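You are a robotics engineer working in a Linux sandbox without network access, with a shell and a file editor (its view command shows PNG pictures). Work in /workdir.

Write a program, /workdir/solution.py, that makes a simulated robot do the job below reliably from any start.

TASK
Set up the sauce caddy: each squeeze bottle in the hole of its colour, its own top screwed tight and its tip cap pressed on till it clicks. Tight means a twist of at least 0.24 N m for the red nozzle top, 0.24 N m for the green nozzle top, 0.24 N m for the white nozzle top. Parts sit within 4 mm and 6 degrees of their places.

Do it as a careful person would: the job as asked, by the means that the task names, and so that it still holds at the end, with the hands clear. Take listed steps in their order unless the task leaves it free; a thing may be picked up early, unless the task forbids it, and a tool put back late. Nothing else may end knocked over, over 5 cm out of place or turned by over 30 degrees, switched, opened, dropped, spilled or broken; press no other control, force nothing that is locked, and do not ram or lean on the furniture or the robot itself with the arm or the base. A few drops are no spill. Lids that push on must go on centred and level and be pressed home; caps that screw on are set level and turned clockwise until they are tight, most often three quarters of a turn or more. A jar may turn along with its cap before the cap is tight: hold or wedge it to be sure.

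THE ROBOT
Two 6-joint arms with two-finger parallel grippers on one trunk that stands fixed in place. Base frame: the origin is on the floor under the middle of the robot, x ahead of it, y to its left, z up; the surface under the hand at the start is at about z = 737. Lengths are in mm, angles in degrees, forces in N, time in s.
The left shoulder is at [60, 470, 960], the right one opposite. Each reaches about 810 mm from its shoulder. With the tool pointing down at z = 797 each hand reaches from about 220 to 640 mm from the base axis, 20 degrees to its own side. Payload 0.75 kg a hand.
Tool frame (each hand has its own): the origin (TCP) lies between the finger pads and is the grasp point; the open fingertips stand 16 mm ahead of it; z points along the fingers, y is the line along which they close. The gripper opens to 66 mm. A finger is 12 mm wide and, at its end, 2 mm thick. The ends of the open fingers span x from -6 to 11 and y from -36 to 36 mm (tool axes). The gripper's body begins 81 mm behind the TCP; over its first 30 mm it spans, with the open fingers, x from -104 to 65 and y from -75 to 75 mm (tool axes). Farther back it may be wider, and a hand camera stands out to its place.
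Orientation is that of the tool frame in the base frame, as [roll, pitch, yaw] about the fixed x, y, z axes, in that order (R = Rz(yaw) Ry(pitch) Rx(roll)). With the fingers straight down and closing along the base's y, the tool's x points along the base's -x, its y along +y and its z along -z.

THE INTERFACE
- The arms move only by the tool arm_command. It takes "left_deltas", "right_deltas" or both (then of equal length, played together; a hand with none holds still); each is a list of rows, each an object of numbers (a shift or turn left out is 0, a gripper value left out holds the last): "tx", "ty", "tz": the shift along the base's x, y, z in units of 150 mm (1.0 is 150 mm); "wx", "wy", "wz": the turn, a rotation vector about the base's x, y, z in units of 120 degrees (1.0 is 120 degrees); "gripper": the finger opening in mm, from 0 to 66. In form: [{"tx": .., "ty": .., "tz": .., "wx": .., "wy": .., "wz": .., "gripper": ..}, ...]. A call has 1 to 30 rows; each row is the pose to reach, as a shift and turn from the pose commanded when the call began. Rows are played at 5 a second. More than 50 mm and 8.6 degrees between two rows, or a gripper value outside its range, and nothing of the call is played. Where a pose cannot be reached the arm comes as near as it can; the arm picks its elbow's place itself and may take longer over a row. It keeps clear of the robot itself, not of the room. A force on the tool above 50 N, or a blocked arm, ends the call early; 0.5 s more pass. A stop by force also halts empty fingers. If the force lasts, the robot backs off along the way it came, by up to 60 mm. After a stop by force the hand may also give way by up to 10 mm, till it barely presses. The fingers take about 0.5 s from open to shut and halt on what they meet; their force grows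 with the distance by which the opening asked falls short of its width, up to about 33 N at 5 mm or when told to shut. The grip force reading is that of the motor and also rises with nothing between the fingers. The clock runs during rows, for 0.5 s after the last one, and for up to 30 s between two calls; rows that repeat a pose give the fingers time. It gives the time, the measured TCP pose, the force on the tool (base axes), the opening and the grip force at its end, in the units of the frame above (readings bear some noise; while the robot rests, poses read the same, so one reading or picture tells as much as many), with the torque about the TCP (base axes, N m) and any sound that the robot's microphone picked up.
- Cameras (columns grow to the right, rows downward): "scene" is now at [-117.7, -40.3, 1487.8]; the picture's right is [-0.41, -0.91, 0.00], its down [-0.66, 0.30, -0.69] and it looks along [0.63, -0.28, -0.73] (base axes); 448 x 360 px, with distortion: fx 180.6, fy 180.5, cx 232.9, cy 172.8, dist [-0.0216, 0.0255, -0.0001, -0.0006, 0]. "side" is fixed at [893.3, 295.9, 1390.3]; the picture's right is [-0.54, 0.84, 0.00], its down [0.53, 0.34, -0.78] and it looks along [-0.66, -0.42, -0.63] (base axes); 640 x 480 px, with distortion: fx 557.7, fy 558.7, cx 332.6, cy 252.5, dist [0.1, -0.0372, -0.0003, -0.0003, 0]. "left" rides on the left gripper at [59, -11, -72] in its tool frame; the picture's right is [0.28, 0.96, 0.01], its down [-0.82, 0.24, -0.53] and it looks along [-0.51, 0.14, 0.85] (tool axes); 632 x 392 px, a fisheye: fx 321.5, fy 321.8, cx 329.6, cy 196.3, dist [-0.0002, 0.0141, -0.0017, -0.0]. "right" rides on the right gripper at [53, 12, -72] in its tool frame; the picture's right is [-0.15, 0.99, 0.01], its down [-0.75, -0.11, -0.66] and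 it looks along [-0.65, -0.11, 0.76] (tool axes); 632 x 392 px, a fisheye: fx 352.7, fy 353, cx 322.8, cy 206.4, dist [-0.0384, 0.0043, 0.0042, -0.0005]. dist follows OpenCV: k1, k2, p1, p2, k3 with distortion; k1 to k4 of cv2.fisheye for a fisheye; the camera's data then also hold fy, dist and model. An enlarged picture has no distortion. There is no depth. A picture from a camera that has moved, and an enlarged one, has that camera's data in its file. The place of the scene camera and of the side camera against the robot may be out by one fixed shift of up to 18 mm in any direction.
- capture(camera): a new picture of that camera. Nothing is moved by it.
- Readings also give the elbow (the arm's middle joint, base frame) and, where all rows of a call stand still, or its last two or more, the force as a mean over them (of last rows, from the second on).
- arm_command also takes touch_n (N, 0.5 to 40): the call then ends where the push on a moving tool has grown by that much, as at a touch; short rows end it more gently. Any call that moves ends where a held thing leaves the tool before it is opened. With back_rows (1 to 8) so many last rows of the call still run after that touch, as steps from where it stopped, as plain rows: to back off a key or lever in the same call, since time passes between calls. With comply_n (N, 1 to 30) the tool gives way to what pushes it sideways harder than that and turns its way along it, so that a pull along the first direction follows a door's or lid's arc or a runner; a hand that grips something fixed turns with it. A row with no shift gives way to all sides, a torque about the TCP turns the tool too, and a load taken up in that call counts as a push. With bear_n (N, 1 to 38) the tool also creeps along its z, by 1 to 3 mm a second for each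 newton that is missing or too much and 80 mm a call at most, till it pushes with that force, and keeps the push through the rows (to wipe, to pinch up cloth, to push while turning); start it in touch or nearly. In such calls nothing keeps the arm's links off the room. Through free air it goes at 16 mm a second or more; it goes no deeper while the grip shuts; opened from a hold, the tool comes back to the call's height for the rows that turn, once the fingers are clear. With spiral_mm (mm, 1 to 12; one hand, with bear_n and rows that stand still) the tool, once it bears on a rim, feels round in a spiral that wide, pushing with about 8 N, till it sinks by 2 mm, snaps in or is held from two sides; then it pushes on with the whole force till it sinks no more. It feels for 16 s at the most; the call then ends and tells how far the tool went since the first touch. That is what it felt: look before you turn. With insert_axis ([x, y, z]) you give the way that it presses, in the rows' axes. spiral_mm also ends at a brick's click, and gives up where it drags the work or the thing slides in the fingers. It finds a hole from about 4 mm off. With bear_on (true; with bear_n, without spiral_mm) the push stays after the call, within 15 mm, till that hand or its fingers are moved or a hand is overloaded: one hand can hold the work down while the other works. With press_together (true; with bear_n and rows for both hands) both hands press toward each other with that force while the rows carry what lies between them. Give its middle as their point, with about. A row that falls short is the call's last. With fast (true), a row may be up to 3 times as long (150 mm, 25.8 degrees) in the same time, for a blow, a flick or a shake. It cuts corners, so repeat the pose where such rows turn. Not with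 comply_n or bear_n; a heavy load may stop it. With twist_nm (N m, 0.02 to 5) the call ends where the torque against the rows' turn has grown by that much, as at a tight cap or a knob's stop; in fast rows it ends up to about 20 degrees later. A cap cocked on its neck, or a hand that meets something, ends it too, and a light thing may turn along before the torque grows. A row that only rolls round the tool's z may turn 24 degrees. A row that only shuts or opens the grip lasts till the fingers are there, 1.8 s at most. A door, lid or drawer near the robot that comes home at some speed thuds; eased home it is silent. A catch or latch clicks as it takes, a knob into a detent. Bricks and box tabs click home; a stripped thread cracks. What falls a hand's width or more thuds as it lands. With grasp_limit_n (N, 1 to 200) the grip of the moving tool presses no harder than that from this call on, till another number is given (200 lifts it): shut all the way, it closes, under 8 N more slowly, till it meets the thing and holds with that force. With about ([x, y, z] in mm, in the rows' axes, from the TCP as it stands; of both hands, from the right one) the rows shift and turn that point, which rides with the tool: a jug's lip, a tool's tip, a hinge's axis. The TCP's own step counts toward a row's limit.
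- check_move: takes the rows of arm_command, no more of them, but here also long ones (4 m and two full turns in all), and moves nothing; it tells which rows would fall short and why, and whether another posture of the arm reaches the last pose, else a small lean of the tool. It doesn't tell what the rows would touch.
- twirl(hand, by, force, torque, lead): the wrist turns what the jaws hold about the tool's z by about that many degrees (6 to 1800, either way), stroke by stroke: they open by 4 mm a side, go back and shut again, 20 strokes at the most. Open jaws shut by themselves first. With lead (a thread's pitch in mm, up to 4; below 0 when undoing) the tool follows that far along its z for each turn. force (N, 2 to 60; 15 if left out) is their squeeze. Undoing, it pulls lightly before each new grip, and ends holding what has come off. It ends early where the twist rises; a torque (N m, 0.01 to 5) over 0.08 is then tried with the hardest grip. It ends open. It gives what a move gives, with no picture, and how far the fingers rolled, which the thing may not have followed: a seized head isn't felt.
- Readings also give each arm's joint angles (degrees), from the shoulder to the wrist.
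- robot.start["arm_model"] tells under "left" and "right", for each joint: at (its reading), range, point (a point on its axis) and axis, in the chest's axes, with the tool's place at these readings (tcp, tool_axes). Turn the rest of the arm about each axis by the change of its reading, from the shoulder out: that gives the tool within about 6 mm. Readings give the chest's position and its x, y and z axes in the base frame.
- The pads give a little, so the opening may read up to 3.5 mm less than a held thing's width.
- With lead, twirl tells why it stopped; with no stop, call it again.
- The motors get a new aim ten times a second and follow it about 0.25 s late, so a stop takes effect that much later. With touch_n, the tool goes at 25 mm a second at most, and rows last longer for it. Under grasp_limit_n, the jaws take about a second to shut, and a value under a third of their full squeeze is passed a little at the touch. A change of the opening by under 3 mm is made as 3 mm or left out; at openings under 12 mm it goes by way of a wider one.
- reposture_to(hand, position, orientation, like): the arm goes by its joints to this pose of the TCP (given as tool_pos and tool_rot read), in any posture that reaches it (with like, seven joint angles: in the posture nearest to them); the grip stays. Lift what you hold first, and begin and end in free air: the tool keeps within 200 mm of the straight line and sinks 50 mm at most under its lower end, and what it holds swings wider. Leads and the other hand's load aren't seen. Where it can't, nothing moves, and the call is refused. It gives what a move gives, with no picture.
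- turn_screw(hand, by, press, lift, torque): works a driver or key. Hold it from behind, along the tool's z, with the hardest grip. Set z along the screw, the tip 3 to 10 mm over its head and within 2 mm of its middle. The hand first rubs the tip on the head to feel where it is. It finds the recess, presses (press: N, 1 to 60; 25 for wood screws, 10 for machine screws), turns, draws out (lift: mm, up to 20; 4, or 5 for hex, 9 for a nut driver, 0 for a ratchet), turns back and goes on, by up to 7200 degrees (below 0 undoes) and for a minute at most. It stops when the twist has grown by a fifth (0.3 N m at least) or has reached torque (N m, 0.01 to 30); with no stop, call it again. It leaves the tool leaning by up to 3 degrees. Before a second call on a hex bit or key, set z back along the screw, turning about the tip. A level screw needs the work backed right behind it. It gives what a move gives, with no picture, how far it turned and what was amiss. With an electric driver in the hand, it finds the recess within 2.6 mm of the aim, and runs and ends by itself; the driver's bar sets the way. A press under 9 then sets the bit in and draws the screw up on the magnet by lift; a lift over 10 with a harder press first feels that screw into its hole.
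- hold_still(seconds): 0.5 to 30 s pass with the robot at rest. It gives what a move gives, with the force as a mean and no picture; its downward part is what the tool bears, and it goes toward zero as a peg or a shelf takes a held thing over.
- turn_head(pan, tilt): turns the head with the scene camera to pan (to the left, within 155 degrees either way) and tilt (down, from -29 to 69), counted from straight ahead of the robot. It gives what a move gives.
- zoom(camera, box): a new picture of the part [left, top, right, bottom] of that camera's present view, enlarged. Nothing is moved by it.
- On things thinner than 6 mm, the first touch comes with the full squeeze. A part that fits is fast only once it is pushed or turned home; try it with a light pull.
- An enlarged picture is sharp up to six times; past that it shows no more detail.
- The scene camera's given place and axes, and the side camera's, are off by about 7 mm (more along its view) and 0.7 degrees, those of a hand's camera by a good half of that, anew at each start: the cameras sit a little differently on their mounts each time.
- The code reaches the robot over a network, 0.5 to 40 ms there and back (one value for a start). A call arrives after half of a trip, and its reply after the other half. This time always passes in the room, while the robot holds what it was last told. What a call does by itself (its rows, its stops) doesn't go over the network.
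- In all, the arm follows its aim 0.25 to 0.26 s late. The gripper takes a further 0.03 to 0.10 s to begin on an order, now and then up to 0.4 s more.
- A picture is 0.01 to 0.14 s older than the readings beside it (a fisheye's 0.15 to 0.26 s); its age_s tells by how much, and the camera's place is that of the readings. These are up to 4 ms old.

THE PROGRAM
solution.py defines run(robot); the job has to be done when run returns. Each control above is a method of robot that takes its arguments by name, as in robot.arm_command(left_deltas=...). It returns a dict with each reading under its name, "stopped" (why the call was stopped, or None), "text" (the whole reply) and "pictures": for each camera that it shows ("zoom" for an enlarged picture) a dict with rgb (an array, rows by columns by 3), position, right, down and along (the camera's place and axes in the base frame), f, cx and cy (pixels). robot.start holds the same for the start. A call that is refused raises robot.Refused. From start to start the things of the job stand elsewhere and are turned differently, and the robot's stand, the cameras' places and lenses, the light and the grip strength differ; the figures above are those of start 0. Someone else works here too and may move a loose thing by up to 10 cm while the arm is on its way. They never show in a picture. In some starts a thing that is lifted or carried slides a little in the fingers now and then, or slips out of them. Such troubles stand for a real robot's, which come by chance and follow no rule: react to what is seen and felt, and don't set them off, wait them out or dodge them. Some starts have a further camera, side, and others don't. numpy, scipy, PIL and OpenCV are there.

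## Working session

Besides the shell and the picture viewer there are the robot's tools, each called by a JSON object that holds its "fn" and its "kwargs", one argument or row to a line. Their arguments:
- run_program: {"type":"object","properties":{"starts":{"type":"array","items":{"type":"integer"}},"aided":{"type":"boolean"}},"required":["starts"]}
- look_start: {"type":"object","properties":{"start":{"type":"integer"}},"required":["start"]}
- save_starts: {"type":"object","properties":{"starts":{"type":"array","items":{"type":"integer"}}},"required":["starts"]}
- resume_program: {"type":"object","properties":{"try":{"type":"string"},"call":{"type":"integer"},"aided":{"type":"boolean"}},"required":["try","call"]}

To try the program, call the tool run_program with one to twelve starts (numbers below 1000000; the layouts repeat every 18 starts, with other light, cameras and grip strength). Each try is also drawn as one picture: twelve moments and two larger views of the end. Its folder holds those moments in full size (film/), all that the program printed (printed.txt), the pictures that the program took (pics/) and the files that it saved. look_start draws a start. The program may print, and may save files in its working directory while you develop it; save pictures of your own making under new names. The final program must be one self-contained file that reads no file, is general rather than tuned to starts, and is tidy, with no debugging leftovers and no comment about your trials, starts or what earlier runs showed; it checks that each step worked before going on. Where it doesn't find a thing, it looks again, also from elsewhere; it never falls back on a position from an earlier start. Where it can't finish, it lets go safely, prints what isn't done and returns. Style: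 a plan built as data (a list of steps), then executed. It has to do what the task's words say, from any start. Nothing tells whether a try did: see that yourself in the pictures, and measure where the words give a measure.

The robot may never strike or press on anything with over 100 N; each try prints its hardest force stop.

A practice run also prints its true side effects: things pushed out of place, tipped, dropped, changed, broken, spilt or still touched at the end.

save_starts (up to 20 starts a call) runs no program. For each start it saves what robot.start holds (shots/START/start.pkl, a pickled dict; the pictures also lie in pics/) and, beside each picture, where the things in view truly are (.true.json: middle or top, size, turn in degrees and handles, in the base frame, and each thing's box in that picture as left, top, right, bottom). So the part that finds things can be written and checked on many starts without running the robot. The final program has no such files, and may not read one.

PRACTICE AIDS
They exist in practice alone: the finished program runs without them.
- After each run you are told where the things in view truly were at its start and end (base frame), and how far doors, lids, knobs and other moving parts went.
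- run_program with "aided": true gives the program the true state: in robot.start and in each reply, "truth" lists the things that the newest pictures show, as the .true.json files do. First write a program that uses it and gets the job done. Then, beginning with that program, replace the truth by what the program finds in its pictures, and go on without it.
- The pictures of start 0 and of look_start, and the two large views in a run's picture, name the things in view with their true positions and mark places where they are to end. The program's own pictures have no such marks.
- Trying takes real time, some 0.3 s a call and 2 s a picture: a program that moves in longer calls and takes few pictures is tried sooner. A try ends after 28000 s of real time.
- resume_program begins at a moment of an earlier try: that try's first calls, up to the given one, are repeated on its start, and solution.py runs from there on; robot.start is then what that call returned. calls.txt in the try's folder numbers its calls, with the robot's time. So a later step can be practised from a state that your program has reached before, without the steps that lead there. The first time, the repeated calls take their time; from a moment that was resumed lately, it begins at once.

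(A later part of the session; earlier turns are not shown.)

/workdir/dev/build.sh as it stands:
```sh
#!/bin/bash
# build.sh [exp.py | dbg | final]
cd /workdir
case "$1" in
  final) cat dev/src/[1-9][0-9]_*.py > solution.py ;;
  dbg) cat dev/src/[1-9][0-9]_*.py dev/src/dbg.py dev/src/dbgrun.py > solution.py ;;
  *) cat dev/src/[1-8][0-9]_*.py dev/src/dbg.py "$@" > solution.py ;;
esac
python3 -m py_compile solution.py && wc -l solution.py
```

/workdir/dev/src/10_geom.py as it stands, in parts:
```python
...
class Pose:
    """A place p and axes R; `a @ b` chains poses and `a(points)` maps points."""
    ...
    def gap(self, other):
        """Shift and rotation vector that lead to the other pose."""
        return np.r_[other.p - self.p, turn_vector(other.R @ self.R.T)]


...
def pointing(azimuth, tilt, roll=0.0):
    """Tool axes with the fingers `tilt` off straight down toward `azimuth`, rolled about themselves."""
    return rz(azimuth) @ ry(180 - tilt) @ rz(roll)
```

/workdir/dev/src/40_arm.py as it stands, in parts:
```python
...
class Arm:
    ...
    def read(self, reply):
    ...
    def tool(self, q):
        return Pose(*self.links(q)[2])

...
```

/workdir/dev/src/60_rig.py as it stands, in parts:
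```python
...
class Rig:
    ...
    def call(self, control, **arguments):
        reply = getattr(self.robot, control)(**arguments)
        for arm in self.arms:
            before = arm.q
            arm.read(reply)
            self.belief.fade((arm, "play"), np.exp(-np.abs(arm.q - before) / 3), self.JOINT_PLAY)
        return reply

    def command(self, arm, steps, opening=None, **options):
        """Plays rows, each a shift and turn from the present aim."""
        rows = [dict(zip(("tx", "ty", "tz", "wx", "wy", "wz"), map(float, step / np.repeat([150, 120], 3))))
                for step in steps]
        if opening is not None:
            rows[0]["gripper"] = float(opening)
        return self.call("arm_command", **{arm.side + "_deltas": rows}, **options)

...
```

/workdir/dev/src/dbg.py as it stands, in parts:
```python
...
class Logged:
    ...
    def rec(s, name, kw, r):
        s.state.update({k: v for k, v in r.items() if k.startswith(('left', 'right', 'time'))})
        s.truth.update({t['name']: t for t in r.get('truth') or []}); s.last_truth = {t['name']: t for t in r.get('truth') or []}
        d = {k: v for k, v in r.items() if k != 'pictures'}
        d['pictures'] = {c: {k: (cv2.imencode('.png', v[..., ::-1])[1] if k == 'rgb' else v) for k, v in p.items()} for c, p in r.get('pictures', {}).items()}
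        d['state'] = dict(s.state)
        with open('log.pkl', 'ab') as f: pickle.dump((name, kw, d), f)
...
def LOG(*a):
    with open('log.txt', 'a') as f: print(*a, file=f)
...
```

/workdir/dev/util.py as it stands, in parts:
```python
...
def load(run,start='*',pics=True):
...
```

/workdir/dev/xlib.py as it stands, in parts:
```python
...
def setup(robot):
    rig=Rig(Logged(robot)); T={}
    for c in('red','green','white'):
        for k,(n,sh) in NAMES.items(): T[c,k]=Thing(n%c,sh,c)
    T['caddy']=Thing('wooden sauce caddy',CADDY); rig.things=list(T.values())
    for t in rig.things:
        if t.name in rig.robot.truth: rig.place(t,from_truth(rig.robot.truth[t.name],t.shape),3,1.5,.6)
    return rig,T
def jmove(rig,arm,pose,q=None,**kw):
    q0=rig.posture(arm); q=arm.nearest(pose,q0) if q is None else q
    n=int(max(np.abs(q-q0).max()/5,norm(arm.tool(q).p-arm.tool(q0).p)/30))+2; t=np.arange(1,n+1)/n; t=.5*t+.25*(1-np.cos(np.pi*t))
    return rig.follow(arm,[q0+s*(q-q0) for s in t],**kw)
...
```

```bash
cd /workdir && cut -c1-170 runs/006_start0/log.txt | head -80; python3 - <<'EOF'
import pickle,numpy as np
np.set_printoptions(precision=2,suppress=True,linewidth=200)
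R=pickle.load(open('/workdir/runs/006_start0/rec.pkl','rb'))
for h,q0,l0,b0,want,q in R[:26]: print('want',want-q0,'got',q-q0,'lead',l0)
EOF
```

```text
left [330, 300, 960] arrive [ 1.09 -2.39  4.1  -1.5   0.16  0.29]
    v001 #5 left Fingers ok 0.88 n77 s1.5 moved [ 1.  -1.4 -3.6 -0.4 -0.2 -0.3] d97 0.1s
   6.6/0.9 4.0/0.3 0.8/0.3 2.7/0.5 0.8/0.3 band [0.15 0.87 0.36 0.19 0.14 0.14]
   0.5/0.4 0.9/0.5 1.1/0.2 0.7/0.1 0.9/0.4 band [0.12 0.71 0.26 0.22 0.19 0.07]
   1.0/0.2 0.4/0.1 band [0.12 0.76 0.26 0.18 0.21 0.07]
   2.1/0.4 1.9/0.5 1.7/0.3 1.3/0.3 1.9/0.2 band [0.1  0.75 0.29 0.15 0.23 0.08]
   1.0/0.4 1.7/0.3 1.0/0.1 0.7/0.4 0.3/0.2 band [0.1  0.76 0.27 0.09 0.22 0.08]
   0.8/0.2 1.1/0.4 0.9/0.5 2.1/0.6 0.7/0.7 band [0.1  0.76 0.27 0.08 0.09 0.19]
   1.1/0.2 0.6/0.0 0.3/0.7 0.5/0.6 0.9/0.4 band [0.07 0.8  0.27 0.09 0.09 0.14]
   1.2/0.3 1.5/0.2 1.2/0.5 1.2/0.4 1.7/0.4 band [0.07 0.76 0.27 0.09 0.12 0.06]
   2.1/0.5 1.0/0.3 1.9/0.3 0.6/0.2 0.4/0.1 band [0.07 0.72 0.27 0.06 0.08 0.06]
left [400, 60, 980] arrive [-2.42 -1.07  8.    0.28 -0.69 -0.69]
   3.1/0.4 2.7/0.4 1.6/0.2 1.1/0.1 1.1/0.3 band [0.07 0.72 0.27 0.14 0.11 0.06]
   7.2/0.3 1.2/0.3 1.5/0.3 3.6/0.9 1.5/0.4 band [0.07 0.72 0.21 0.09 0.07 0.06]
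   1.3/0.3 0.6/0.3 0.6/0.2 0.9/0.1 1.2/0.3 band [0.09 0.72 0.13 0.09 0.05 0.06]
   3.2/0.6 1.4/0.1 0.4/0.1 0.7/0.2 0.9/0.2 band [0.09 0.92 0.12 0.06 0.2  0.06]
   2.5/0.5 2.6/0.6 0.7/0.2 0.8/0.2 1.1/0.3 band [0.09 0.92 0.13 0.06 0.13 0.06]
   1.6/0.2 1.9/0.4 2.8/0.4 1.0/0.5 2.4/0.2 band [0.18 0.92 0.13 0.09 0.1  0.2 ]
   1.6/0.2 1.3/0.1 1.0/0.1 2.4/0.3 4.5/0.5 band [0.13 0.92 0.09 0.06 0.07 0.14]
   1.5/0.1 1.2/0.4 1.0/0.2 0.4/0.2 band [0.17 0.92 0.09 0.06 0.14 0.18]
   2.2/0.3 0.5/0.2 2.1/0.1 2.3/0.5 3.5/0.4 band [0.17 0.92 0.09 0.06 0.26 0.21]
    v002 #94 left wooden sauce caddy ok 0.83 n154 s1.2 moved [-6.   0.8 -1.6  0.6  0.4 -2.6] d359 0.2s
cal left [-0.11 -0.03 -0.   -0.3  -0.35 -2.41] [0.62 0.34 0.52 0.73 0.69 1.06] mount [ 1.37  1.44 -3.37  0.01  0.2   0.04] band [0.17 0.92 0.09 0.06 0.26 0.21]
left [420, 100, 1000] arrive [-1.44  3.25 -7.77  0.8   0.5   0.25]
   1.5/0.3 3.6/0.5 2.8/0.6 3.2/0.7 1.9/0.6 band [0.16 0.93 0.09 0.4  0.15 0.29]
   0.3/0.3 band [0.16 0.93 0.09 0.19 0.15 0.15]
   6.1/0.7 1.3/0.7 2.4/1.0 2.6/0.8 1.9/0.5 band [0.06 0.93 0.09 0.3  0.17 0.31]
   5.0/0.6 1.3/0.2 2.2/0.2 4.1/0.6 1.9/0.4 band [0.11 0.91 0.09 0.72 0.16 0.73]
   2.3/0.2 2.8/0.4 3.5/0.6 1.4/0.3 1.9/0.4 band [0.13 0.91 0.09 0.88 0.16 0.81]
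   7.3/0.9 3.2/0.8 1.8/0.2 2.8/0.6 1.0/0.9 band [0.13 0.91 0.09 0.16 0.16 0.44]
   1.0/0.2 1.0/0.2 1.1/0.7 1.3/0.5 1.6/0.4 band [0.2  0.93 0.09 0.22 0.13 0.19]
   3.3/0.6 0.5/0.4 1.4/0.2 2.0/0.3 2.4/0.5 band [0.16 0.91 0.09 0.29 0.1  0.23]
   4.4/0.4 0.9/0.2 0.4/0.4 1.5/0.5 1.2/0.2 band [0.14 0.93 0.25 0.48 0.16 0.56]
right [330, 300, 960] arrive [ 3.38  3.09  4.39  1.23  0.21 -0.21]
    v003 #140 right Fingers ok 0.86 n77 s2.4 moved [ 8.4  0.2 -8.1  0.2 -0.4  0.5] d100 0.1s
   7.2/0.9 0.5/0.4 0.7/0.3 2.0/0.3 1.3/0.4 band [0.13 0.87 0.44 0.18 0.31 0.15]
   0.5/0.1 0.6/0.5 0.9/0.3 0.7/0.2 1.1/0.2 band [0.14 0.88 0.41 0.12 0.28 0.09]
   1.5/0.2 1.0/0.2 0.6/0.4 1.4/0.3 0.6/0.3 band [0.09 0.94 0.34 0.14 0.16 0.06]
   1.3/0.2 1.5/0.3 2.3/0.3 0.8/0.2 1.3/0.3 band [0.08 0.92 0.38 0.09 0.22 0.05]
   0.9/0.2 0.7/0.2 2.2/0.5 1.7/0.2 1.2/0.2 band [0.05 0.88 0.35 0.06 0.14 0.1 ]
   2.1/0.1 0.8/0.1 2.2/0.2 1.8/0.1 0.7/0.1 band [0.07 0.88 0.3  0.06 0.17 0.07]
   0.8/0.2 0.5/0.2 0.8/0.5 0.5/0.3 0.3/0.2 band [0.06 0.84 0.35 0.05 0.2  0.09]
   1.2/0.1 0.9/0.5 0.6/0.4 1.0/0.1 0.6/0.1 band [0.1  0.77 0.35 0.05 0.17 0.15]
   2.0/0.4 1.0/0.1 1.2/0.1 1.0/0.2 2.0/0.3 band [0.11 0.77 0.36 0.05 0.17 0.09]
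right [400, 60, 980] arrive [-0.03 -1.93  5.2  -0.28 -0.56 -0.04]
   2.1/0.2 4.1/0.5 0.8/0.1 2.0/0.3 2.2/0.2 band [0.1  0.77 0.12 0.06 0.09 0.09]
   3.5/0.2 1.5/0.4 0.7/0.4 1.5/0.5 2.0/0.3 band [0.1  0.77 0.08 0.06 0.13 0.07]
   5.9/0.5 1.0/0.2 2.3/0.2 0.3/0.1 band [0.1  0.77 0.26 0.06 0.23 0.07]
   1.4/0.2 1.6/0.5 1.2/0.1 4.6/0.6 1.6/0.2 band [0.1  0.77 0.19 0.06 0.23 0.07]
   3.1/0.4 2.6/0.3 2.5/0.6 1.0/0.2 0.6/0.2 band [0.11 0.77 0.27 0.06 0.21 0.07]
   7.0/0.8 1.5/0.4 5.0/0.3 2.0/0.2 5.3/0.7 band [0.1  0.77 0.42 0.06 0.24 0.07]
   2.7/0.4 0.3/0.2 band [0.09 0.77 0.42 0.06 0.24 0.17]
   0.7/0.3 0.9/0.1 0.9/0.1 1.6/0.5 0.9/0.3 band [0.08 0.77 0.42 0.06 0.27 0.14]
   4.7/0.3 3.4/0.6 4.3/0.4 2.3/0.2 1.3/0.2 band [0.14 0.77 0.13 0.06 0.23 0.18]
    v004 #229 right wooden sauce caddy ok 0.76 n222 s3.1 moved [-12.5   0.5  -6.    1.5   5.    4.1] d288 0.2s
cal right [ 1.52  0.06 -0.14 -3.84 -1.57  4.77] [0.5  0.34 0.52 0.72 0.56 0.9 ] mount [ -1.45  -0.55 -11.47   0.16  -0.2    0.09] band [0.14 0.77 0.13 0.06 0.23 0.18]
right [420, 100, 1000] arrive [-0.23 -0.29  1.92  0.4  -0.45 -0.48]
   1.1/0.2 0.6/0.3 3.9/1.0 2.0/0.6 1.1/0.3 band [0.08 0.77 0.13 0.14 0.18 0.12]
   4.0/0.5 1.2/0.2 2.0/0.7 2.2/0.6 1.6/0.1 band [0.06 0.77 0.13 0.53 0.21 0.42]
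   2.1/0.3 0.8/0.4 4.7/1.1 2.3/0.4 0.9/0.2 band [0.06 0.75 0.13 0.3  0.13 0.2 ]
   2.8/0.4 1.3/0.2 0.5/0.1 0.2/0.3 band [0.1  0.75 0.13 0.21 0.13 0.21]
   6.3/0.9 0.9/0.3 3.1/0.8 2.7/0.5 1.7/0.2 band [0.07 0.75 0.13 0.28 0.1  0.15]
   5.6/0.5 1.1/0.3 0.9/0.3 2.0/0.4 0.4/0.4 band [0.09 0.88 0.13 0.34 0.2  0.3 ]
   3.9/0.6 0.4/0.1 1.6/0.5 1.7/1.1 1.3/0.4 band [0.09 0.88 0.13 0.15 0.09 0.07]
   3.8/0.8 0.8/0.3 1.1/0.3 1.9/0.5 2.7/0.7 band [0.06 0.88 0.13 0.34 0.09 0.08]
   3.8/0.6 0.5/0.5 2.2/0.5 1.5/0.7 1.8/0.7 band [0.06 0.91 0.35 0.26 0.2  0.35]
want [ 0.77 -0.37 -0.59 -1.52  0.45  0.99] got [ 1.01 -0.51 -1.57 -2.12  0.98  1.18] lead [-0.2   1.    0.9   0.37 -0.5  -0.3 ]
want [-0.23  0.14  0.99  0.6  -0.53 -0.19] got [-0.18  0.16  1.69  0.6  -1.06 -0.39] lead [ 0.13 -0.96 -0.6  -0.19  0.34  0.24]
want [-0.06 -0.02 -0.7  -0.    0.53  0.2 ] got [-0.04  0.2  -0.8   0.07  0.68  0.17] lead [-0.15  0.95  0.39  0.19 -0.18 -0.18]
want [-0.02 -0.22  0.1  -0.07 -0.15  0.03] got [-0.03 -0.59 -0.02 -0.1  -0.02  0.4 ] lead [-0.15  0.95 -0.36  0.12  0.14  0.19]
want [ 0.01  0.37  0.12  0.03 -0.12 -0.37] got [-0.03  0.29  0.27 -0.13 -0.36 -0.54] lead [-0.14 -0.84  0.36 -0.16 -0.14  0.19]
want [-0.08 -0.82  0.66  0.16  0.33  0.05] got [ 0.   -1.03  0.85  0.15  0.05  0.38] lead [-0.1   0.87  0.36 -0.19 -0.14 -0.14]
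want [-0.09  0.21 -0.18  0.01  0.28 -0.32] got [-0.05  0.5  -0.54  0.23  0.78 -0.36] lead [-0.15 -0.8   0.36  0.19  0.14  0.09]
want [-0.04 -0.29  0.36 -0.22 -0.5   0.04] got [-0.02 -0.06  0.05 -0.13 -0.32 -0.09] lead [-0.15  0.71 -0.26  0.19  0.14 -0.07]
want [-0.01 -0.23  0.3  -0.09 -0.18  0.13] got [-0.11 -0.3   0.27 -0.06 -0.11 -0.04] lead [-0.15 -0.71  0.26 -0.22 -0.19  0.07]
want [ 0.09  0.07  0.03 -0.03 -0.06  0.17] got [ 0.18 -0.02  0.1  -0.35 -0.36  0.3 ] lead [-0.15 -0.71  0.26 -0.22 -0.19  0.07]
want [ 0.25 -0.58  0.21  0.32  0.69  0.21] got [ 0.2  -0.42  0.2   0.54  0.61  0.11] lead [ 0.12  0.71  0.26 -0.22 -0.19  0.07]
want [ 0.05 -0.16  0.01 -0.21  0.08  0.11] got [-0.   -0.21  0.09 -0.13  0.06  0.12] lead [ 0.12 -0.76  0.26  0.16  0.21  0.07]
want [-0.29  1.68 -1.27 -0.09 -0.42 -0.36] got [-0.27  1.71 -1.03 -0.25 -0.35 -0.19] lead [ 0.12 -0.76  0.18 -0.18  0.21  0.07]
want [-0.02 -0.03 -0.24  0.16 -0.06 -0.17] got [-0.11  0.03 -0.53  0.53 -0.01 -0.75] lead [-0.13  0.75 -0.26 -0.18 -0.23 -0.13]
want [ 0.09 -0.07  0.29 -0.37 -0.05  0.58] got [ 0.18 -0.03  0.18 -0.25 -0.27  0.73] lead [-0.13 -0.75 -0.26  0.1  -0.23 -0.13]
want [-0.09 -0.04  0.11 -0.12  0.22 -0.16] got [ 0.03 -0.03  0.33 -0.34  0.07  0.17] lead [ 0.1  -0.75  0.29 -0.14 -0.23  0.08]
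want [-0.12 -0.01 -0.22  0.21  0.15 -0.33] got [-0.02 -0.28 -0.03  0.19  0.37 -0.09] lead [-0.1  -0.75  0.29 -0.14  0.23  0.08]
want [-0.42  0.07  0.44  0.03 -0.65 -0.56] got [-0.3   0.01  0.5   0.12 -0.67 -0.87] lead [-0.1  -0.75 -0.29  0.15  0.23 -0.08]
want [-0.12  0.06 -0.06 -0.09  0.02  0.31] got [-0.23  0.24 -0.07 -0.35  0.01  0.1 ] lead [-0.1   0.75  0.27  0.15 -0.23 -0.08]
want [ 0.1  -0.18  0.01  0.25  0.01  0.22] got [-0.08 -0.16 -0.01  0.27 -0.03  0.16] lead [-0.1   0.75 -0.26 -0.09 -0.22  0.08]
want [ 0.18 -0.02  0.02 -0.02  0.04  0.05] got [-0.03 -0.12  0.02  0.25  0.16  0.04] lead [ 0.1  -0.76 -0.25  0.08 -0.17  0.08]
want [ 0.21  0.09  0.   -0.27 -0.12  0.01] got [ 0.17  0.08 -0.01 -0.26 -0.14  0.18] lead [ 0.1  -0.76 -0.24  0.08  0.23  0.08]
want [ 0.95  1.28 -1.13 -0.01 -0.11  0.74] got [ 1.01  1.28 -1.01 -0.04 -0.15  0.66] lead [ 0.1   0.76 -0.23 -0.09 -0.22  0.08]
want [-0.07  0.   -0.12  0.03  0.05  0.08] got [ 0.    0.22 -0.22 -0.3   0.07  0.  ] lead [ 0.1   0.76 -0.27 -0.06 -0.22  0.08]
want [-0.07 -0.22  0.1   0.32 -0.02  0.07] got [ 0.03 -0.23  0.06  0.35  0.21  0.6 ] lead [-0.1   0.76 -0.27 -0.09  0.21  0.08]
want [-0.1   0.01  0.04 -0.03 -0.23 -0.53] got [ 0.03 -0.02 -0.05 -0.05 -0.62 -0.18] lead [-0.1  -0.76  0.27  0.08  0.22  0.08]
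```

```bash
cd /workdir && cat > dev/e5.py <<'EOF'
def run(robot):
    rig,T=setup(robot); arm=rig.right; rec=[]
    jmove(rig,arm,Pose([400,-100,1000],pointing(45,0))); rig.call('hold_still',seconds=2)
    qc=arm.q+arm.lead; q0=arm.q.copy(); c0=qc.copy()
    steps=[.2]*16+[-.2]*18+[.2]*14+[0,0,0]+[-3,3,-3,3,-1,1,-1,1]
    for d in steps:
        n=qc+d; g=arm.tool(qc).gap(arm.tool(n)); k=1 if abs(d)<1.1 else 3; rig.command(arm,[g*(i+1)/k for i in range(k)]); qc=n; a=arm.q-q0; raw=np.array(rig.robot.state['right_joint angles'])
        rig.call('hold_still',seconds=1.5); b=arm.q-q0
        LOG('%5.1f'%(qc-c0)[0],'lead',qc-c0-a,'later',b-a,'raw',np.delete(raw,2)-(a+q0))
EOF
dev/build.sh dev/xlib.py dev/e5.py
```

```text
879 solution.py
```

{"fn": "run_program", "kwargs": {
  "starts": [0],
  "aided": true
}}

```text
start 0: the program ran to its end; ended at 169 s after 120 calls; force stops 0; side effects: none; picture: runs/007_start0/film.png
truly, at the start (base frame, mm): wooden sauce caddy middle [468.0, -115.0, 780.0], turned -99.0 degrees; red squeeze bottle middle [530.0, 109.0, 813.0], turned -104.0 degrees; green squeeze bottle middle [370.0, 162.0, 813.0], turned -96.0 degrees; white squeeze bottle middle [612.0, 82.0, 813.0], turned 138.0 degrees; red nozzle top middle [350.0, -72.0, 770.0], turned -143.0 degrees; red tip cap middle [408.0, -294.0, 754.0], turned 54.0 degrees; green nozzle top middle [391.0, -493.0, 770.0], turned -129.0 degrees; green tip cap middle [321.0, -468.0, 754.0], turned 103.0 degrees; white nozzle top middle [266.0, -218.0, 770.0], turned 95.0 degrees; white tip cap middle [297.0, -342.0, 754.0], turned 141.0 degrees; yellow drying board middle [415.0, -99.0, 742.0], turned -104.0 degrees; sauce caddy leaflet middle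 [680.0, -240.0, 869.0], turned -104.0 degrees
truly, at the end (base frame, mm): wooden sauce caddy middle [468.0, -115.0, 780.0], turned -99.0 degrees; red squeeze bottle middle [530.0, 109.0, 813.0], turned -104.0 degrees; green squeeze bottle middle [370.0, 162.0, 813.0], turned -96.0 degrees; white squeeze bottle middle [612.0, 82.0, 813.0], turned 138.0 degrees; red nozzle top middle [350.0, -72.0, 770.0], turned -143.0 degrees; red tip cap middle [408.0, -294.0, 754.0], turned 54.0 degrees; green nozzle top middle [391.0, -493.0, 770.0], turned -129.0 degrees; green tip cap middle [321.0, -468.0, 754.0], turned 103.0 degrees; white nozzle top middle [266.0, -218.0, 770.0], turned 95.0 degrees; white tip cap middle [297.0, -342.0, 754.0], turned 141.0 degrees; yellow drying board middle [415.0, -99.0, 742.0], turned -104.0 degrees; sauce caddy leaflet middle [680.0, -240.0, 869.0], turned -104.0 degrees
```

```bash
cd /workdir && cut -c1-150 runs/007_start0/log.txt
```

```text
  0.2 lead [0.18 0.15 0.24 0.15 0.17 0.24] later [0. 0. 0. 0. 0. 0.] raw [-0.01  0.11 -0.02 -0.04 -0.05 -0.  ]
  0.4 lead [0.37 0.37 0.41 0.35 0.38 0.34] later [0. 0. 0. 0. 0. 0.] raw [-0.02  0.03 -0.05 -0.04 -0.03 -0.  ]
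  0.6 lead [0.53 0.5  0.51 0.41 0.51 0.21] later [0.03 0.13 0.01 0.11 0.12 0.02] raw [ 0.04  0.05 -0.05  0.02 -0.01 -0.03]
  0.8 lead [0.72 0.55 0.71 0.39 0.51 0.4 ] later [ 0.01 -0.01  0.01  0.    0.01  0.  ] raw [ 0.03  0.   -0.05  0.   -0.01 -0.04]
  1.0 lead [0.86 0.62 0.85 0.53 0.5  0.22] later [0.01 0.   0.02 0.   0.   0.  ] raw [-0.03  0.08 -0.01  0.04 -0.02 -0.01]
  1.2 lead [1.03 0.74 0.58 0.38 0.52 0.15] later [0.01 0.   0.02 0.   0.   0.  ] raw [ 0.04 -0.01 -0.08 -0.01  0.    0.01]
  1.4 lead [1.19 0.8  0.72 0.56 0.62 0.33] later [0. 0. 0. 0. 0. 0.] raw [ 0.    0.06 -0.04 -0.03 -0.   -0.01]
  1.6 lead [1.37 0.86 0.95 0.48 0.32 0.41] later [-0.01  0.05  0.    0.1   0.1  -0.  ] raw [-0.02  0.02 -0.01 -0.01 -0.   -0.03]
  1.8 lead [1.58 0.96 0.8  0.38 0.41 0.56] later [0.03 0.09 0.   0.   0.01 0.07] raw [-0.01  0.02 -0.06 -0.01 -0.01  0.02]
  2.0 lead [1.71 1.1  0.5  0.35 0.6  0.42] later [ 0.02  0.01 -0.02 -0.04  0.09  0.11] raw [ 0.02  0.05 -0.06 -0.04 -0.02 -0.02]
  2.2 lead [1.92 1.19 0.71 0.43 0.41 0.32] later [ 0.01  0.02 -0.02 -0.    0.08  0.06] raw [ 0.03  0.05 -0.04  0.04 -0.01 -0.02]
  2.4 lead [2.09 1.37 0.86 0.55 0.38 0.3 ] later [-0.01  0.    0.02  0.05  0.   -0.  ] raw [-0.    0.03 -0.1  -0.04 -0.04 -0.04]
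  2.6 lead [2.3  1.59 0.7  0.63 0.58 0.1 ] later [0. 0. 0. 0. 0. 0.] raw [ 0.01  0.04 -0.06  0.04 -0.04 -0.04]
  2.8 lead [2.49 1.68 0.96 0.61 0.54 0.04] later [ 0.01 -0.01  0.01  0.    0.01  0.  ] raw [-0.    0.04  0.    0.02  0.02 -0.  ]
  3.0 lead [2.66 1.82 1.14 0.69 0.62 0.22] later [0. 0. 0. 0. 0. 0.] raw [-0.03  0.07 -0.02  0.   -0.   -0.02]
  3.2 lead [2.89 1.97 1.21 0.76 0.58 0.03] later [-0.01  0.01  0.02  0.05 -0.   -0.  ] raw [ 0.    0.02 -0.05 -0.03 -0.04 -0.01]
  3.0 lead [ 2.7   1.71  1.01  0.51  0.29 -0.17] later [ 0.    0.01  0.01 -0.   -0.01 -0.  ] raw [ 0.01  0.07 -0.04  0.02 -0.03 -0.01]
  2.8 lead [ 2.5   1.49  0.83  0.3   0.11 -0.32] later [ 0.    0.01 -0.02 -0.01 -0.01 -0.05] raw [ 0.01  0.04 -0.03  0.01 -0.01 -0.06]
  2.6 lead [ 2.29  1.3   0.59  0.18  0.09 -0.27] later [-0.   -0.    0.    0.01 -0.   -0.05] raw [ 0.    0.05 -0.06 -0.01 -0.03 -0.01]
  2.4 lead [ 2.1   0.87  0.81  0.2  -0.1  -0.01] later [-0.    0.01 -0.01 -0.01 -0.01 -0.05] raw [ 0.01  0.03 -0.05  0.01 -0.02 -0.05]
  2.2 lead [ 1.89  0.58  0.76  0.12 -0.27 -0.06] later [-0.02 -0.01  0.01 -0.   -0.09 -0.06] raw [-0.    0.04  0.01  0.03  0.01 -0.  ]
  2.0 lead [ 1.69  0.37  0.57  0.08 -0.22  0.1 ] later [ 0.02 -0.01  0.01 -0.06 -0.03 -0.04] raw [-0.    0.03 -0.09 -0.01 -0.04 -0.04]
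  1.8 lead [1.49 0.16 0.41 0.16 0.03 0.21] later [-0.01 -0.01  0.02 -0.   -0.05 -0.  ] raw [-0.    0.01 -0.04 -0.03  0.01 -0.03]
  1.6 lead [ 1.31 -0.02  0.2   0.09  0.11  0.32] later [ 0.   0.  -0.  -0.   0.  -0.1] raw [ 0.02  0.03 -0.06 -0.   -0.01 -0.01]
  1.4 lead [ 1.11 -0.27  0.1  -0.01 -0.13  0.23] later [0. 0. 0. 0. 0. 0.] raw [ 0.02  0.09 -0.06  0.   -0.05 -0.01]
  1.2 lead [ 0.87 -0.52  0.11  0.25 -0.26  0.42] later [-0.    0.03 -0.08 -0.05  0.02 -0.1 ] raw [-0.02  0.03 -0.04 -0.04  0.02 -0.02]
  1.0 lead [ 0.7  -0.77  0.02  0.12 -0.4   0.33] later [ 0.01  0.01 -0.01 -0.   -0.01 -0.1 ] raw [ 0.01  0.08 -0.03  0.03 -0.02 -0.01]
  0.8 lead [ 0.48 -0.98 -0.17  0.08 -0.2   0.63] later [-0.   -0.01 -0.01  0.    0.    0.  ] raw [-0.01  0.08 -0.03 -0.01 -0.02 -0.01]
  0.6 lead [ 0.28 -1.18  0.18  0.15 -0.35  0.99] later [ 0.   -0.01  0.01 -0.05 -0.09  0.  ] raw [-0.01  0.08 -0.08 -0.04 -0.07 -0.05]
  0.4 lead [ 0.08 -1.39 -0.02  0.   -0.41  0.89] later [-0.02  0.03 -0.06 -0.01 -0.03 -0.01] raw [-0.    0.07 -0.08  0.01 -0.03 -0.05]
  0.2 lead [-0.09 -1.61 -0.2  -0.03 -0.09  1.  ] later [ 0.01  0.01 -0.01 -0.05 -0.01  0.  ] raw [ 0.02  0.04 -0.06 -0.02 -0.01 -0.04]
  0.0 lead [-0.33 -1.79 -0.26  0.07 -0.19  0.84] later [-0.01  0.02 -0.1  -0.05  0.02 -0.06] raw [-0.02  0.06 -0.02 -0.02 -0.01 -0.  ]
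 -0.2 lead [-0.51 -2.03 -0.03  0.08 -0.42  1.1 ] later [-0.01 -0.01 -0.04 -0.01 -0.04 -0.11] raw [ 0.    0.03 -0.08 -0.01 -0.04 -0.04]
 -0.4 lead [-0.64 -2.26  0.16 -0.12 -0.6   1.33] later [0. 0. 0. 0. 0. 0.] raw [-0.03  0.   -0.09 -0.01 -0.02 -0.01]
 -0.2 lead [-0.42 -2.02  0.31  0.09  0.12  1.54] later [ 0.01  0.01 -0.02  0.    0.09  0.1 ] raw [-0.01  0.03 -0.05 -0.    0.    0.  ]
  0.0 lead [-0.25 -1.81  0.52  0.28  0.07  1.53] later [-0.04  0.02 -0.04  0.1   0.04  0.03] raw [-0.04  0.05 -0.04 -0.01 -0.05 -0.01]
  0.2 lead [-0.02 -1.35  0.26  0.18  0.42  1.04] later [ 0.01 -0.01  0.04  0.   -0.02  0.  ] raw [-0.01  0.1  -0.   -0.01 -0.   -0.  ]
  0.4 lead [ 0.15 -1.15  0.43  0.27  0.34  0.92] later [-0.01  0.02  0.02  0.1   0.23  0.1 ] raw [-0.04  0.01 -0.03 -0.02  0.02 -0.02]
  0.6 lead [ 0.34 -0.96  0.6   0.31  0.21  1.02] later [0. 0. 0. 0. 0. 0.] raw [-0.05 -0.   -0.06  0.02 -0.01 -0.02]
  0.8 lead [ 0.54 -0.69  0.7   0.35  0.2   0.81] later [-0.   -0.01  0.01  0.03  0.05 -0.  ] raw [-0.05  0.07 -0.06 -0.04 -0.02 -0.03]
  1.0 lead [ 0.74 -0.46  0.82  0.48  0.38  0.96] later [ 0.01 -0.01  0.02  0.01  0.01  0.06] raw [ 0.05  0.1  -0.04 -0.01 -0.04  0.02]
  1.2 lead [ 0.92 -0.19  0.83  0.41  0.57  0.9 ] later [0. 0. 0. 0. 0. 0.] raw [ 0.03  0.06 -0.03  0.02 -0.05 -0.04]
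  1.4 lead [1.12 0.01 1.   0.49 0.41 0.69] later [ 0.    0.   -0.   -0.01  0.    0.05] raw [ 0.03  0.07 -0.06  0.   -0.01 -0.05]
  1.6 lead [1.31 0.32 0.62 0.42 0.61 0.49] later [-0.01 -0.01  0.01 -0.    0.01 -0.  ] raw [ 0.02  0.07 -0.04  0.03 -0.01 -0.05]
  1.8 lead [1.52 0.61 0.47 0.47 0.57 0.54] later [-0.01  0.02 -0.03  0.05  0.02 -0.  ] raw [ 0.03  0.07 -0.09 -0.02 -0.05 -0.  ]
  2.0 lead [1.67 0.79 0.67 0.48 0.39 0.4 ] later [-0.    0.01 -0.02  0.    0.03  0.  ] raw [-0.02  0.05 -0.09 -0.01 -0.03 -0.03]
  2.2 lead [1.87 0.99 0.86 0.58 0.5  0.6 ] later [0. 0. 0. 0. 0. 0.] raw [-0.02  0.04 -0.1  -0.01 -0.02 -0.04]
  2.4 lead [2.09 1.17 1.08 0.67 0.58 0.61] later [0. 0. 0. 0. 0. 0.] raw [ 0.    0.03 -0.08 -0.02 -0.04 -0.03]
  2.4 lead [2.09 1.17 1.08 0.67 0.58 0.61] later [0. 0. 0. 0. 0. 0.] raw [ 0.    0.03 -0.08 -0.02 -0.04 -0.03]
  2.4 lead [2.09 1.17 1.08 0.67 0.58 0.61] later [ 0.    0.   -0.   -0.01  0.    0.05] raw [ 0.    0.03 -0.08 -0.02 -0.04 -0.03]
  2.4 lead [2.09 1.17 1.08 0.68 0.58 0.55] later [ 0.    0.01  0.01 -0.   -0.   -0.  ] raw [-0.    0.03 -0.08 -0.01 -0.04  0.01]
 -0.6 lead [-0.96 -2.   -0.79 -0.   -0.1   1.02] later [ 0.02 -0.01 -0.08 -0.09 -0.05 -0.09] raw [ 0.05  0.06 -0.05  0.01 -0.02 -0.02]
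  2.4 lead [1.96 1.12 1.45 0.77 0.43 0.59] later [-0.   -0.01  0.11  0.1   0.    0.15] raw [-0.03  0.08 -0.11 -0.02 -0.09 -0.05]
 -0.6 lead [-0.91 -2.02 -0.9  -0.32 -0.18  1.1 ] later [-0.02  0.02 -0.09 -0.01  0.03 -0.11] raw [ 0.    0.03 -0.06 -0.01  0.   -0.04]
  2.4 lead [2.05 1.12 1.43 0.53 0.15 0.53] later [0.01 0.   0.02 0.   0.   0.  ] raw [ 0.07  0.08 -0.02  0.04 -0.07 -0.01]
  1.4 lead [ 1.06  0.07  0.48 -0.21 -0.29 -0.01] later [ 0.01  0.01 -0.01 -0.06 -0.07 -0.05] raw [-0.03  0.03 -0.08 -0.   -0.01 -0.05]
  2.4 lead [2.03 1.09 1.29 0.53 0.41 0.62] later [ 0.   -0.01  0.02  0.06  0.04  0.1 ] raw [ 0.04  0.05 -0.07  0.04 -0.01 -0.02]
  1.4 lead [ 1.05  0.04  0.34 -0.22 -0.06 -0.01] later [-0.01  0.01 -0.01 -0.   -0.01 -0.  ] raw [-0.04 -0.   -0.02 -0.01  0.02 -0.05]
  2.4 lead [2.02 1.09 0.84 0.52 0.81 0.52] later [ 0.01 -0.01  0.02  0.01  0.01  0.11] raw [ 0.03  0.05 -0.02  0.03 -0.01 -0.02]
```

```bash
cd /workdir && python3 - <<'EOF'
exec(open('/workdir/dev/util.py').read())
L=load(7,0,False)
for n,kw,r in L[1:12]+L[-18:-8]:
    st=r['state']; print(n,{k:round(v*(150 if k[0]=='t' else 120),2) for k,v in kw['right_deltas'][-1].items()} if n=='arm_command' else '',st['right_tool_pos'],st['right_tool_rot'],st['right_joint angles'],st['right_force'])
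print(L[-2][2]['text']); print(L[-1][2]['text'])
EOF
```

```text
arm_command {'tx': -34.9, 'ty': 248.24, 'tz': -64.71, 'wx': 0.6, 'wy': -0.99, 'wz': 45.42} [412.3, -109.9, 1002.7] [-179.6, 0.9, -136.3] [45.8, 29.9, 0.0, 57.8, -0.5, 91.5, 2.0] [-3.0, -15.6, 0.2]
hold_still  [412.3, -109.9, 1002.7] [-179.6, 0.9, -136.2] [45.8, 29.9, 0.0, 57.8, -0.4, 91.5, 1.9] [-0.7, -14.1, 2.2]
arm_command {'tx': -2.63, 'ty': 0.84, 'tz': -2.85, 'wx': -0.29, 'wy': 0.56, 'wz': 0.0} [412.1, -109.6, 1002.5] [-179.7, 0.8, -136.1] [45.8, 30.0, 0.0, 57.8, -0.4, 91.5, 1.9] [-2.3, -17.6, 2.9]
hold_still  [412.1, -109.6, 1002.5] [-179.7, 0.8, -136.1] [45.8, 30.0, 0.0, 57.8, -0.4, 91.5, 1.9] [-1.9, -17.1, 3.6]
arm_command {'tx': -2.64, 'ty': 0.81, 'tz': -2.83, 'wx': -0.29, 'wy': 0.56, 'wz': 0.0} [412.0, -109.6, 1002.5] [-179.7, 0.8, -136.2] [45.8, 29.9, 0.0, 57.8, -0.4, 91.5, 2.0] [2.7, -14.7, 5.6]
hold_still  [412.0, -109.6, 1002.5] [-179.7, 0.8, -136.2] [45.8, 29.9, 0.0, 57.8, -0.4, 91.5, 2.0] [3.0, -14.0, 5.5]
arm_command {'tx': -2.65, 'ty': 0.78, 'tz': -2.81, 'wx': -0.3, 'wy': 0.56, 'wz': 0.0} [411.0, -109.4, 1001.3] [-179.8, 0.6, -136.5] [45.9, 30.0, 0.0, 57.9, -0.2, 91.6, 2.3] [3.0, -15.7, 7.8]
hold_still  [410.3, -109.2, 1000.1] [-179.9, 0.3, -136.5] [45.9, 30.1, 0.0, 57.9, -0.1, 91.7, 2.3] [-0.9, -18.5, 5.5]
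arm_command {'tx': -2.67, 'ty': 0.76, 'tz': -2.79, 'wx': -0.3, 'wy': 0.55, 'wz': 0.0} [410.0, -109.2, 1000.0] [-180.0, 0.2, -136.5] [45.9, 30.1, 0.0, 57.9, 0.0, 91.8, 2.3] [7.0, -13.7, 10.3]
hold_still  [409.9, -109.2, 1000.0] [-180.0, 0.2, -136.5] [45.9, 30.1, 0.0, 57.9, 0.0, 91.8, 2.3] [6.9, -13.5, 9.5]
arm_command {'tx': -2.68, 'ty': 0.73, 'tz': -2.77, 'wx': -0.31, 'wy': 0.55, 'wz': 0.0} [408.9, -109.3, 998.6] [180.0, -0.2, -136.8] [45.9, 30.3, 0.0, 58.0, 0.1, 92.0, 2.7] [5.6, -15.6, 10.2]
arm_command {'tx': 0.0, 'ty': 0.0, 'tz': 0.0, 'wx': 0.0, 'wy': 0.0, 'wz': 0.0} [399.0, -111.1, 985.4] [178.9, -3.6, -137.6] [46.1, 31.1, 0.0, 59.1, 1.3, 93.3, 3.8] [8.7, -22.2, 14.6]
hold_still  [399.0, -111.1, 985.3] [178.9, -3.6, -137.6] [46.1, 31.1, 0.0, 59.1, 1.3, 93.3, 3.8] [8.6, -21.6, 14.2]
arm_command {'tx': 40.12, 'ty': -10.95, 'tz': 41.47, 'wx': 4.58, 'wy': -8.29, 'wz': -0.02} [412.9, -107.7, 989.4] [-179.0, -0.2, -134.2] [46.2, 31.3, 0.0, 58.0, -1.0, 91.0, 0.3] [-6.3, -15.7, -9.1]
hold_still  [413.3, -107.5, 989.9] [-178.9, -0.1, -134.1] [46.2, 31.3, 0.0, 57.9, -1.1, 90.9, 0.2] [-7.2, -17.1, -7.7]
arm_command {'tx': -40.12, 'ty': 10.95, 'tz': -41.47, 'wx': -4.58, 'wy': 8.29, 'wz': 0.02} [399.0, -110.0, 986.9] [179.0, -3.4, -137.5] [46.2, 31.2, 0.0, 58.7, 1.2, 93.4, 3.7] [11.4, -18.9, 16.8]
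hold_still  [398.5, -110.1, 986.4] [178.9, -3.5, -137.6] [46.2, 31.2, 0.0, 58.8, 1.3, 93.4, 3.9] [11.3, -19.1, 16.2]
arm_command {'tx': 40.12, 'ty': -10.95, 'tz': 41.47, 'wx': 4.58, 'wy': -8.29, 'wz': -0.02} [412.0, -107.7, 988.6] [-179.3, -0.4, -134.2] [46.1, 31.3, 0.0, 58.1, -0.7, 91.1, 0.2] [-6.3, -14.2, -7.5]
hold_still  [412.3, -107.7, 988.9] [-179.3, -0.4, -134.1] [46.1, 31.3, 0.0, 58.0, -0.7, 91.1, 0.1] [-5.8, -13.2, -8.9]
arm_command {'tx': -40.12, 'ty': 10.95, 'tz': -41.47, 'wx': -4.58, 'wy': 8.29, 'wz': 0.02} [398.3, -110.7, 986.9] [178.8, -3.8, -137.6] [46.2, 31.2, 0.0, 58.8, 1.5, 93.7, 3.8] [8.5, -21.6, 14.2]
hold_still  [398.2, -110.7, 986.8] [178.8, -3.8, -137.6] [46.2, 31.2, 0.0, 58.8, 1.5, 93.7, 3.8] [12.1, -17.2, 16.6]
time_s: 167.2
left_tool_pos: [356.7, 54.0, 967.2]
left_tool_rot: [176.8, -1.2, 179.1]
left_force: [-6.9, 18.1, -10.4]
left_torque: [-1.01, -0.86, -0.57]
left_grip_width: 66.0
left_grip_force: 0.1
left_joint angles: [54.9, 35.4, 0.0, 55.2, -0.9, 92.7, 53.8]
left_elbow: [188.2, 288.0, 1169.9]
right_tool_pos: [398.2, -110.3, 983.5]
right_tool_rot: [178.8, -3.7, -137.6]
right_force: [15.8, -15.5, 17.7]
right_torque: [2.93, 0.83, 0.04]
right_grip_width: 66.0
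right_grip_force: 0.0
right_joint angles: [46.2, 31.2, 0.0, 59.4, 1.5, 93.1, 3.8]
right_elbow: [202.9, -321.0, 1186.1]
right joints allow a turn about the tool's z of: [170.0, -180.0]
chest position: [-0.1, -0.3, 960.0]
chest axes: [[1.0, 0.0, 0.0], [0.0, 1.0, 0.0], [0.0, 0.0, 1.0]]
head pan, tilt: [-24.3, 46.6]
time_s: 169.2
left_tool_pos: [356.7, 54.0, 967.2]
left_tool_rot: [176.8, -1.2, 179.0]
left_force: [-6.5, 18.3, -10.5]
left_mean force: [-6.79, 18.21, -9.99]
left_torque: [-1.06, -0.95, -0.57]
left_grip_width: 66.0
left_grip_force: 0.1
left_joint angles: [54.9, 35.4, 0.0, 55.2, -0.9, 92.7, 53.8]
left_elbow: [188.2, 288.0, 1169.9]
right_tool_pos: [398.0, -110.3, 983.5]
right_tool_rot: [178.8, -3.7, -137.7]
right_force: [14.3, -15.9, 17.8]
right_mean force: [14.91, -16.1, 17.65]
right_torque: [2.98, 0.86, 0.0]
right_grip_width: 66.0
right_grip_force: 0.1
right_joint angles: [46.2, 31.2, 0.0, 59.4, 1.5, 93.1, 3.9]
right_elbow: [202.9, -321.0, 1186.1]
chest position: [-0.1, -0.3, 960.0]
chest axes: [[1.0, 0.0, 0.0], [0.0, 1.0, 0.0], [0.0, 0.0, 1.0]]
head pan, tilt: [-24.3, 46.6]
```

```bash
cd /workdir && sed -i 's/    jmove(rig,arm,Pose(\[400,-100,1000\]/    jmove(rig,rig.left,Pose([300,430,1130],pointing(-10,0)))\n&/' dev/e5.py && sed -i 's/,.raw.,np.delete(raw,2)-(a+q0))/)/' dev/e5.py && dev/build.sh dev/xlib.py dev/e5.py
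```

```text
880 solution.py
```

{"fn": "run_program", "kwargs": {
  "starts": [0],
  "aided": true
}}

```text
start 0: the program ran to its end; ended at 173 s after 121 calls; force stops 0; side effects: none; picture: runs/008_start0/film.png
truly, at the start (base frame, mm): wooden sauce caddy middle [468.0, -115.0, 780.0], turned -99.0 degrees; red squeeze bottle middle [530.0, 109.0, 813.0], turned -104.0 degrees; green squeeze bottle middle [370.0, 162.0, 813.0], turned -96.0 degrees; white squeeze bottle middle [612.0, 82.0, 813.0], turned 138.0 degrees; red nozzle top middle [350.0, -72.0, 770.0], turned -143.0 degrees; red tip cap middle [408.0, -294.0, 754.0], turned 54.0 degrees; green nozzle top middle [391.0, -493.0, 770.0], turned -129.0 degrees; green tip cap middle [321.0, -468.0, 754.0], turned 103.0 degrees; white nozzle top middle [266.0, -218.0, 770.0], turned 95.0 degrees; white tip cap middle [297.0, -342.0, 754.0], turned 141.0 degrees; yellow drying board middle [415.0, -99.0, 742.0], turned -104.0 degrees; sauce caddy leaflet middle [680.0, -240.0, 869.0], turned -104.0 degrees
truly, at the end (base frame, mm): wooden sauce caddy middle [468.0, -115.0, 780.0], turned -99.0 degrees; red squeeze bottle middle [530.0, 109.0, 813.0], turned -104.0 degrees; green squeeze bottle middle [370.0, 162.0, 813.0], turned -96.0 degrees; white squeeze bottle middle [612.0, 82.0, 813.0], turned 138.0 degrees; red nozzle top middle [350.0, -72.0, 770.0], turned -143.0 degrees; red tip cap middle [408.0, -294.0, 754.0], turned 54.0 degrees; green nozzle top middle [391.0, -493.0, 770.0], turned -129.0 degrees; green tip cap middle [321.0, -468.0, 754.0], turned 103.0 degrees; white nozzle top middle [266.0, -218.0, 770.0], turned 95.0 degrees; white tip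 cap middle [297.0, -342.0, 754.0], turned 141.0 degrees; yellow drying board middle [415.0, -99.0, 742.0], turned -104.0 degrees; sauce caddy leaflet middle [680.0, -240.0, 869.0], turned -104.0 degrees
```

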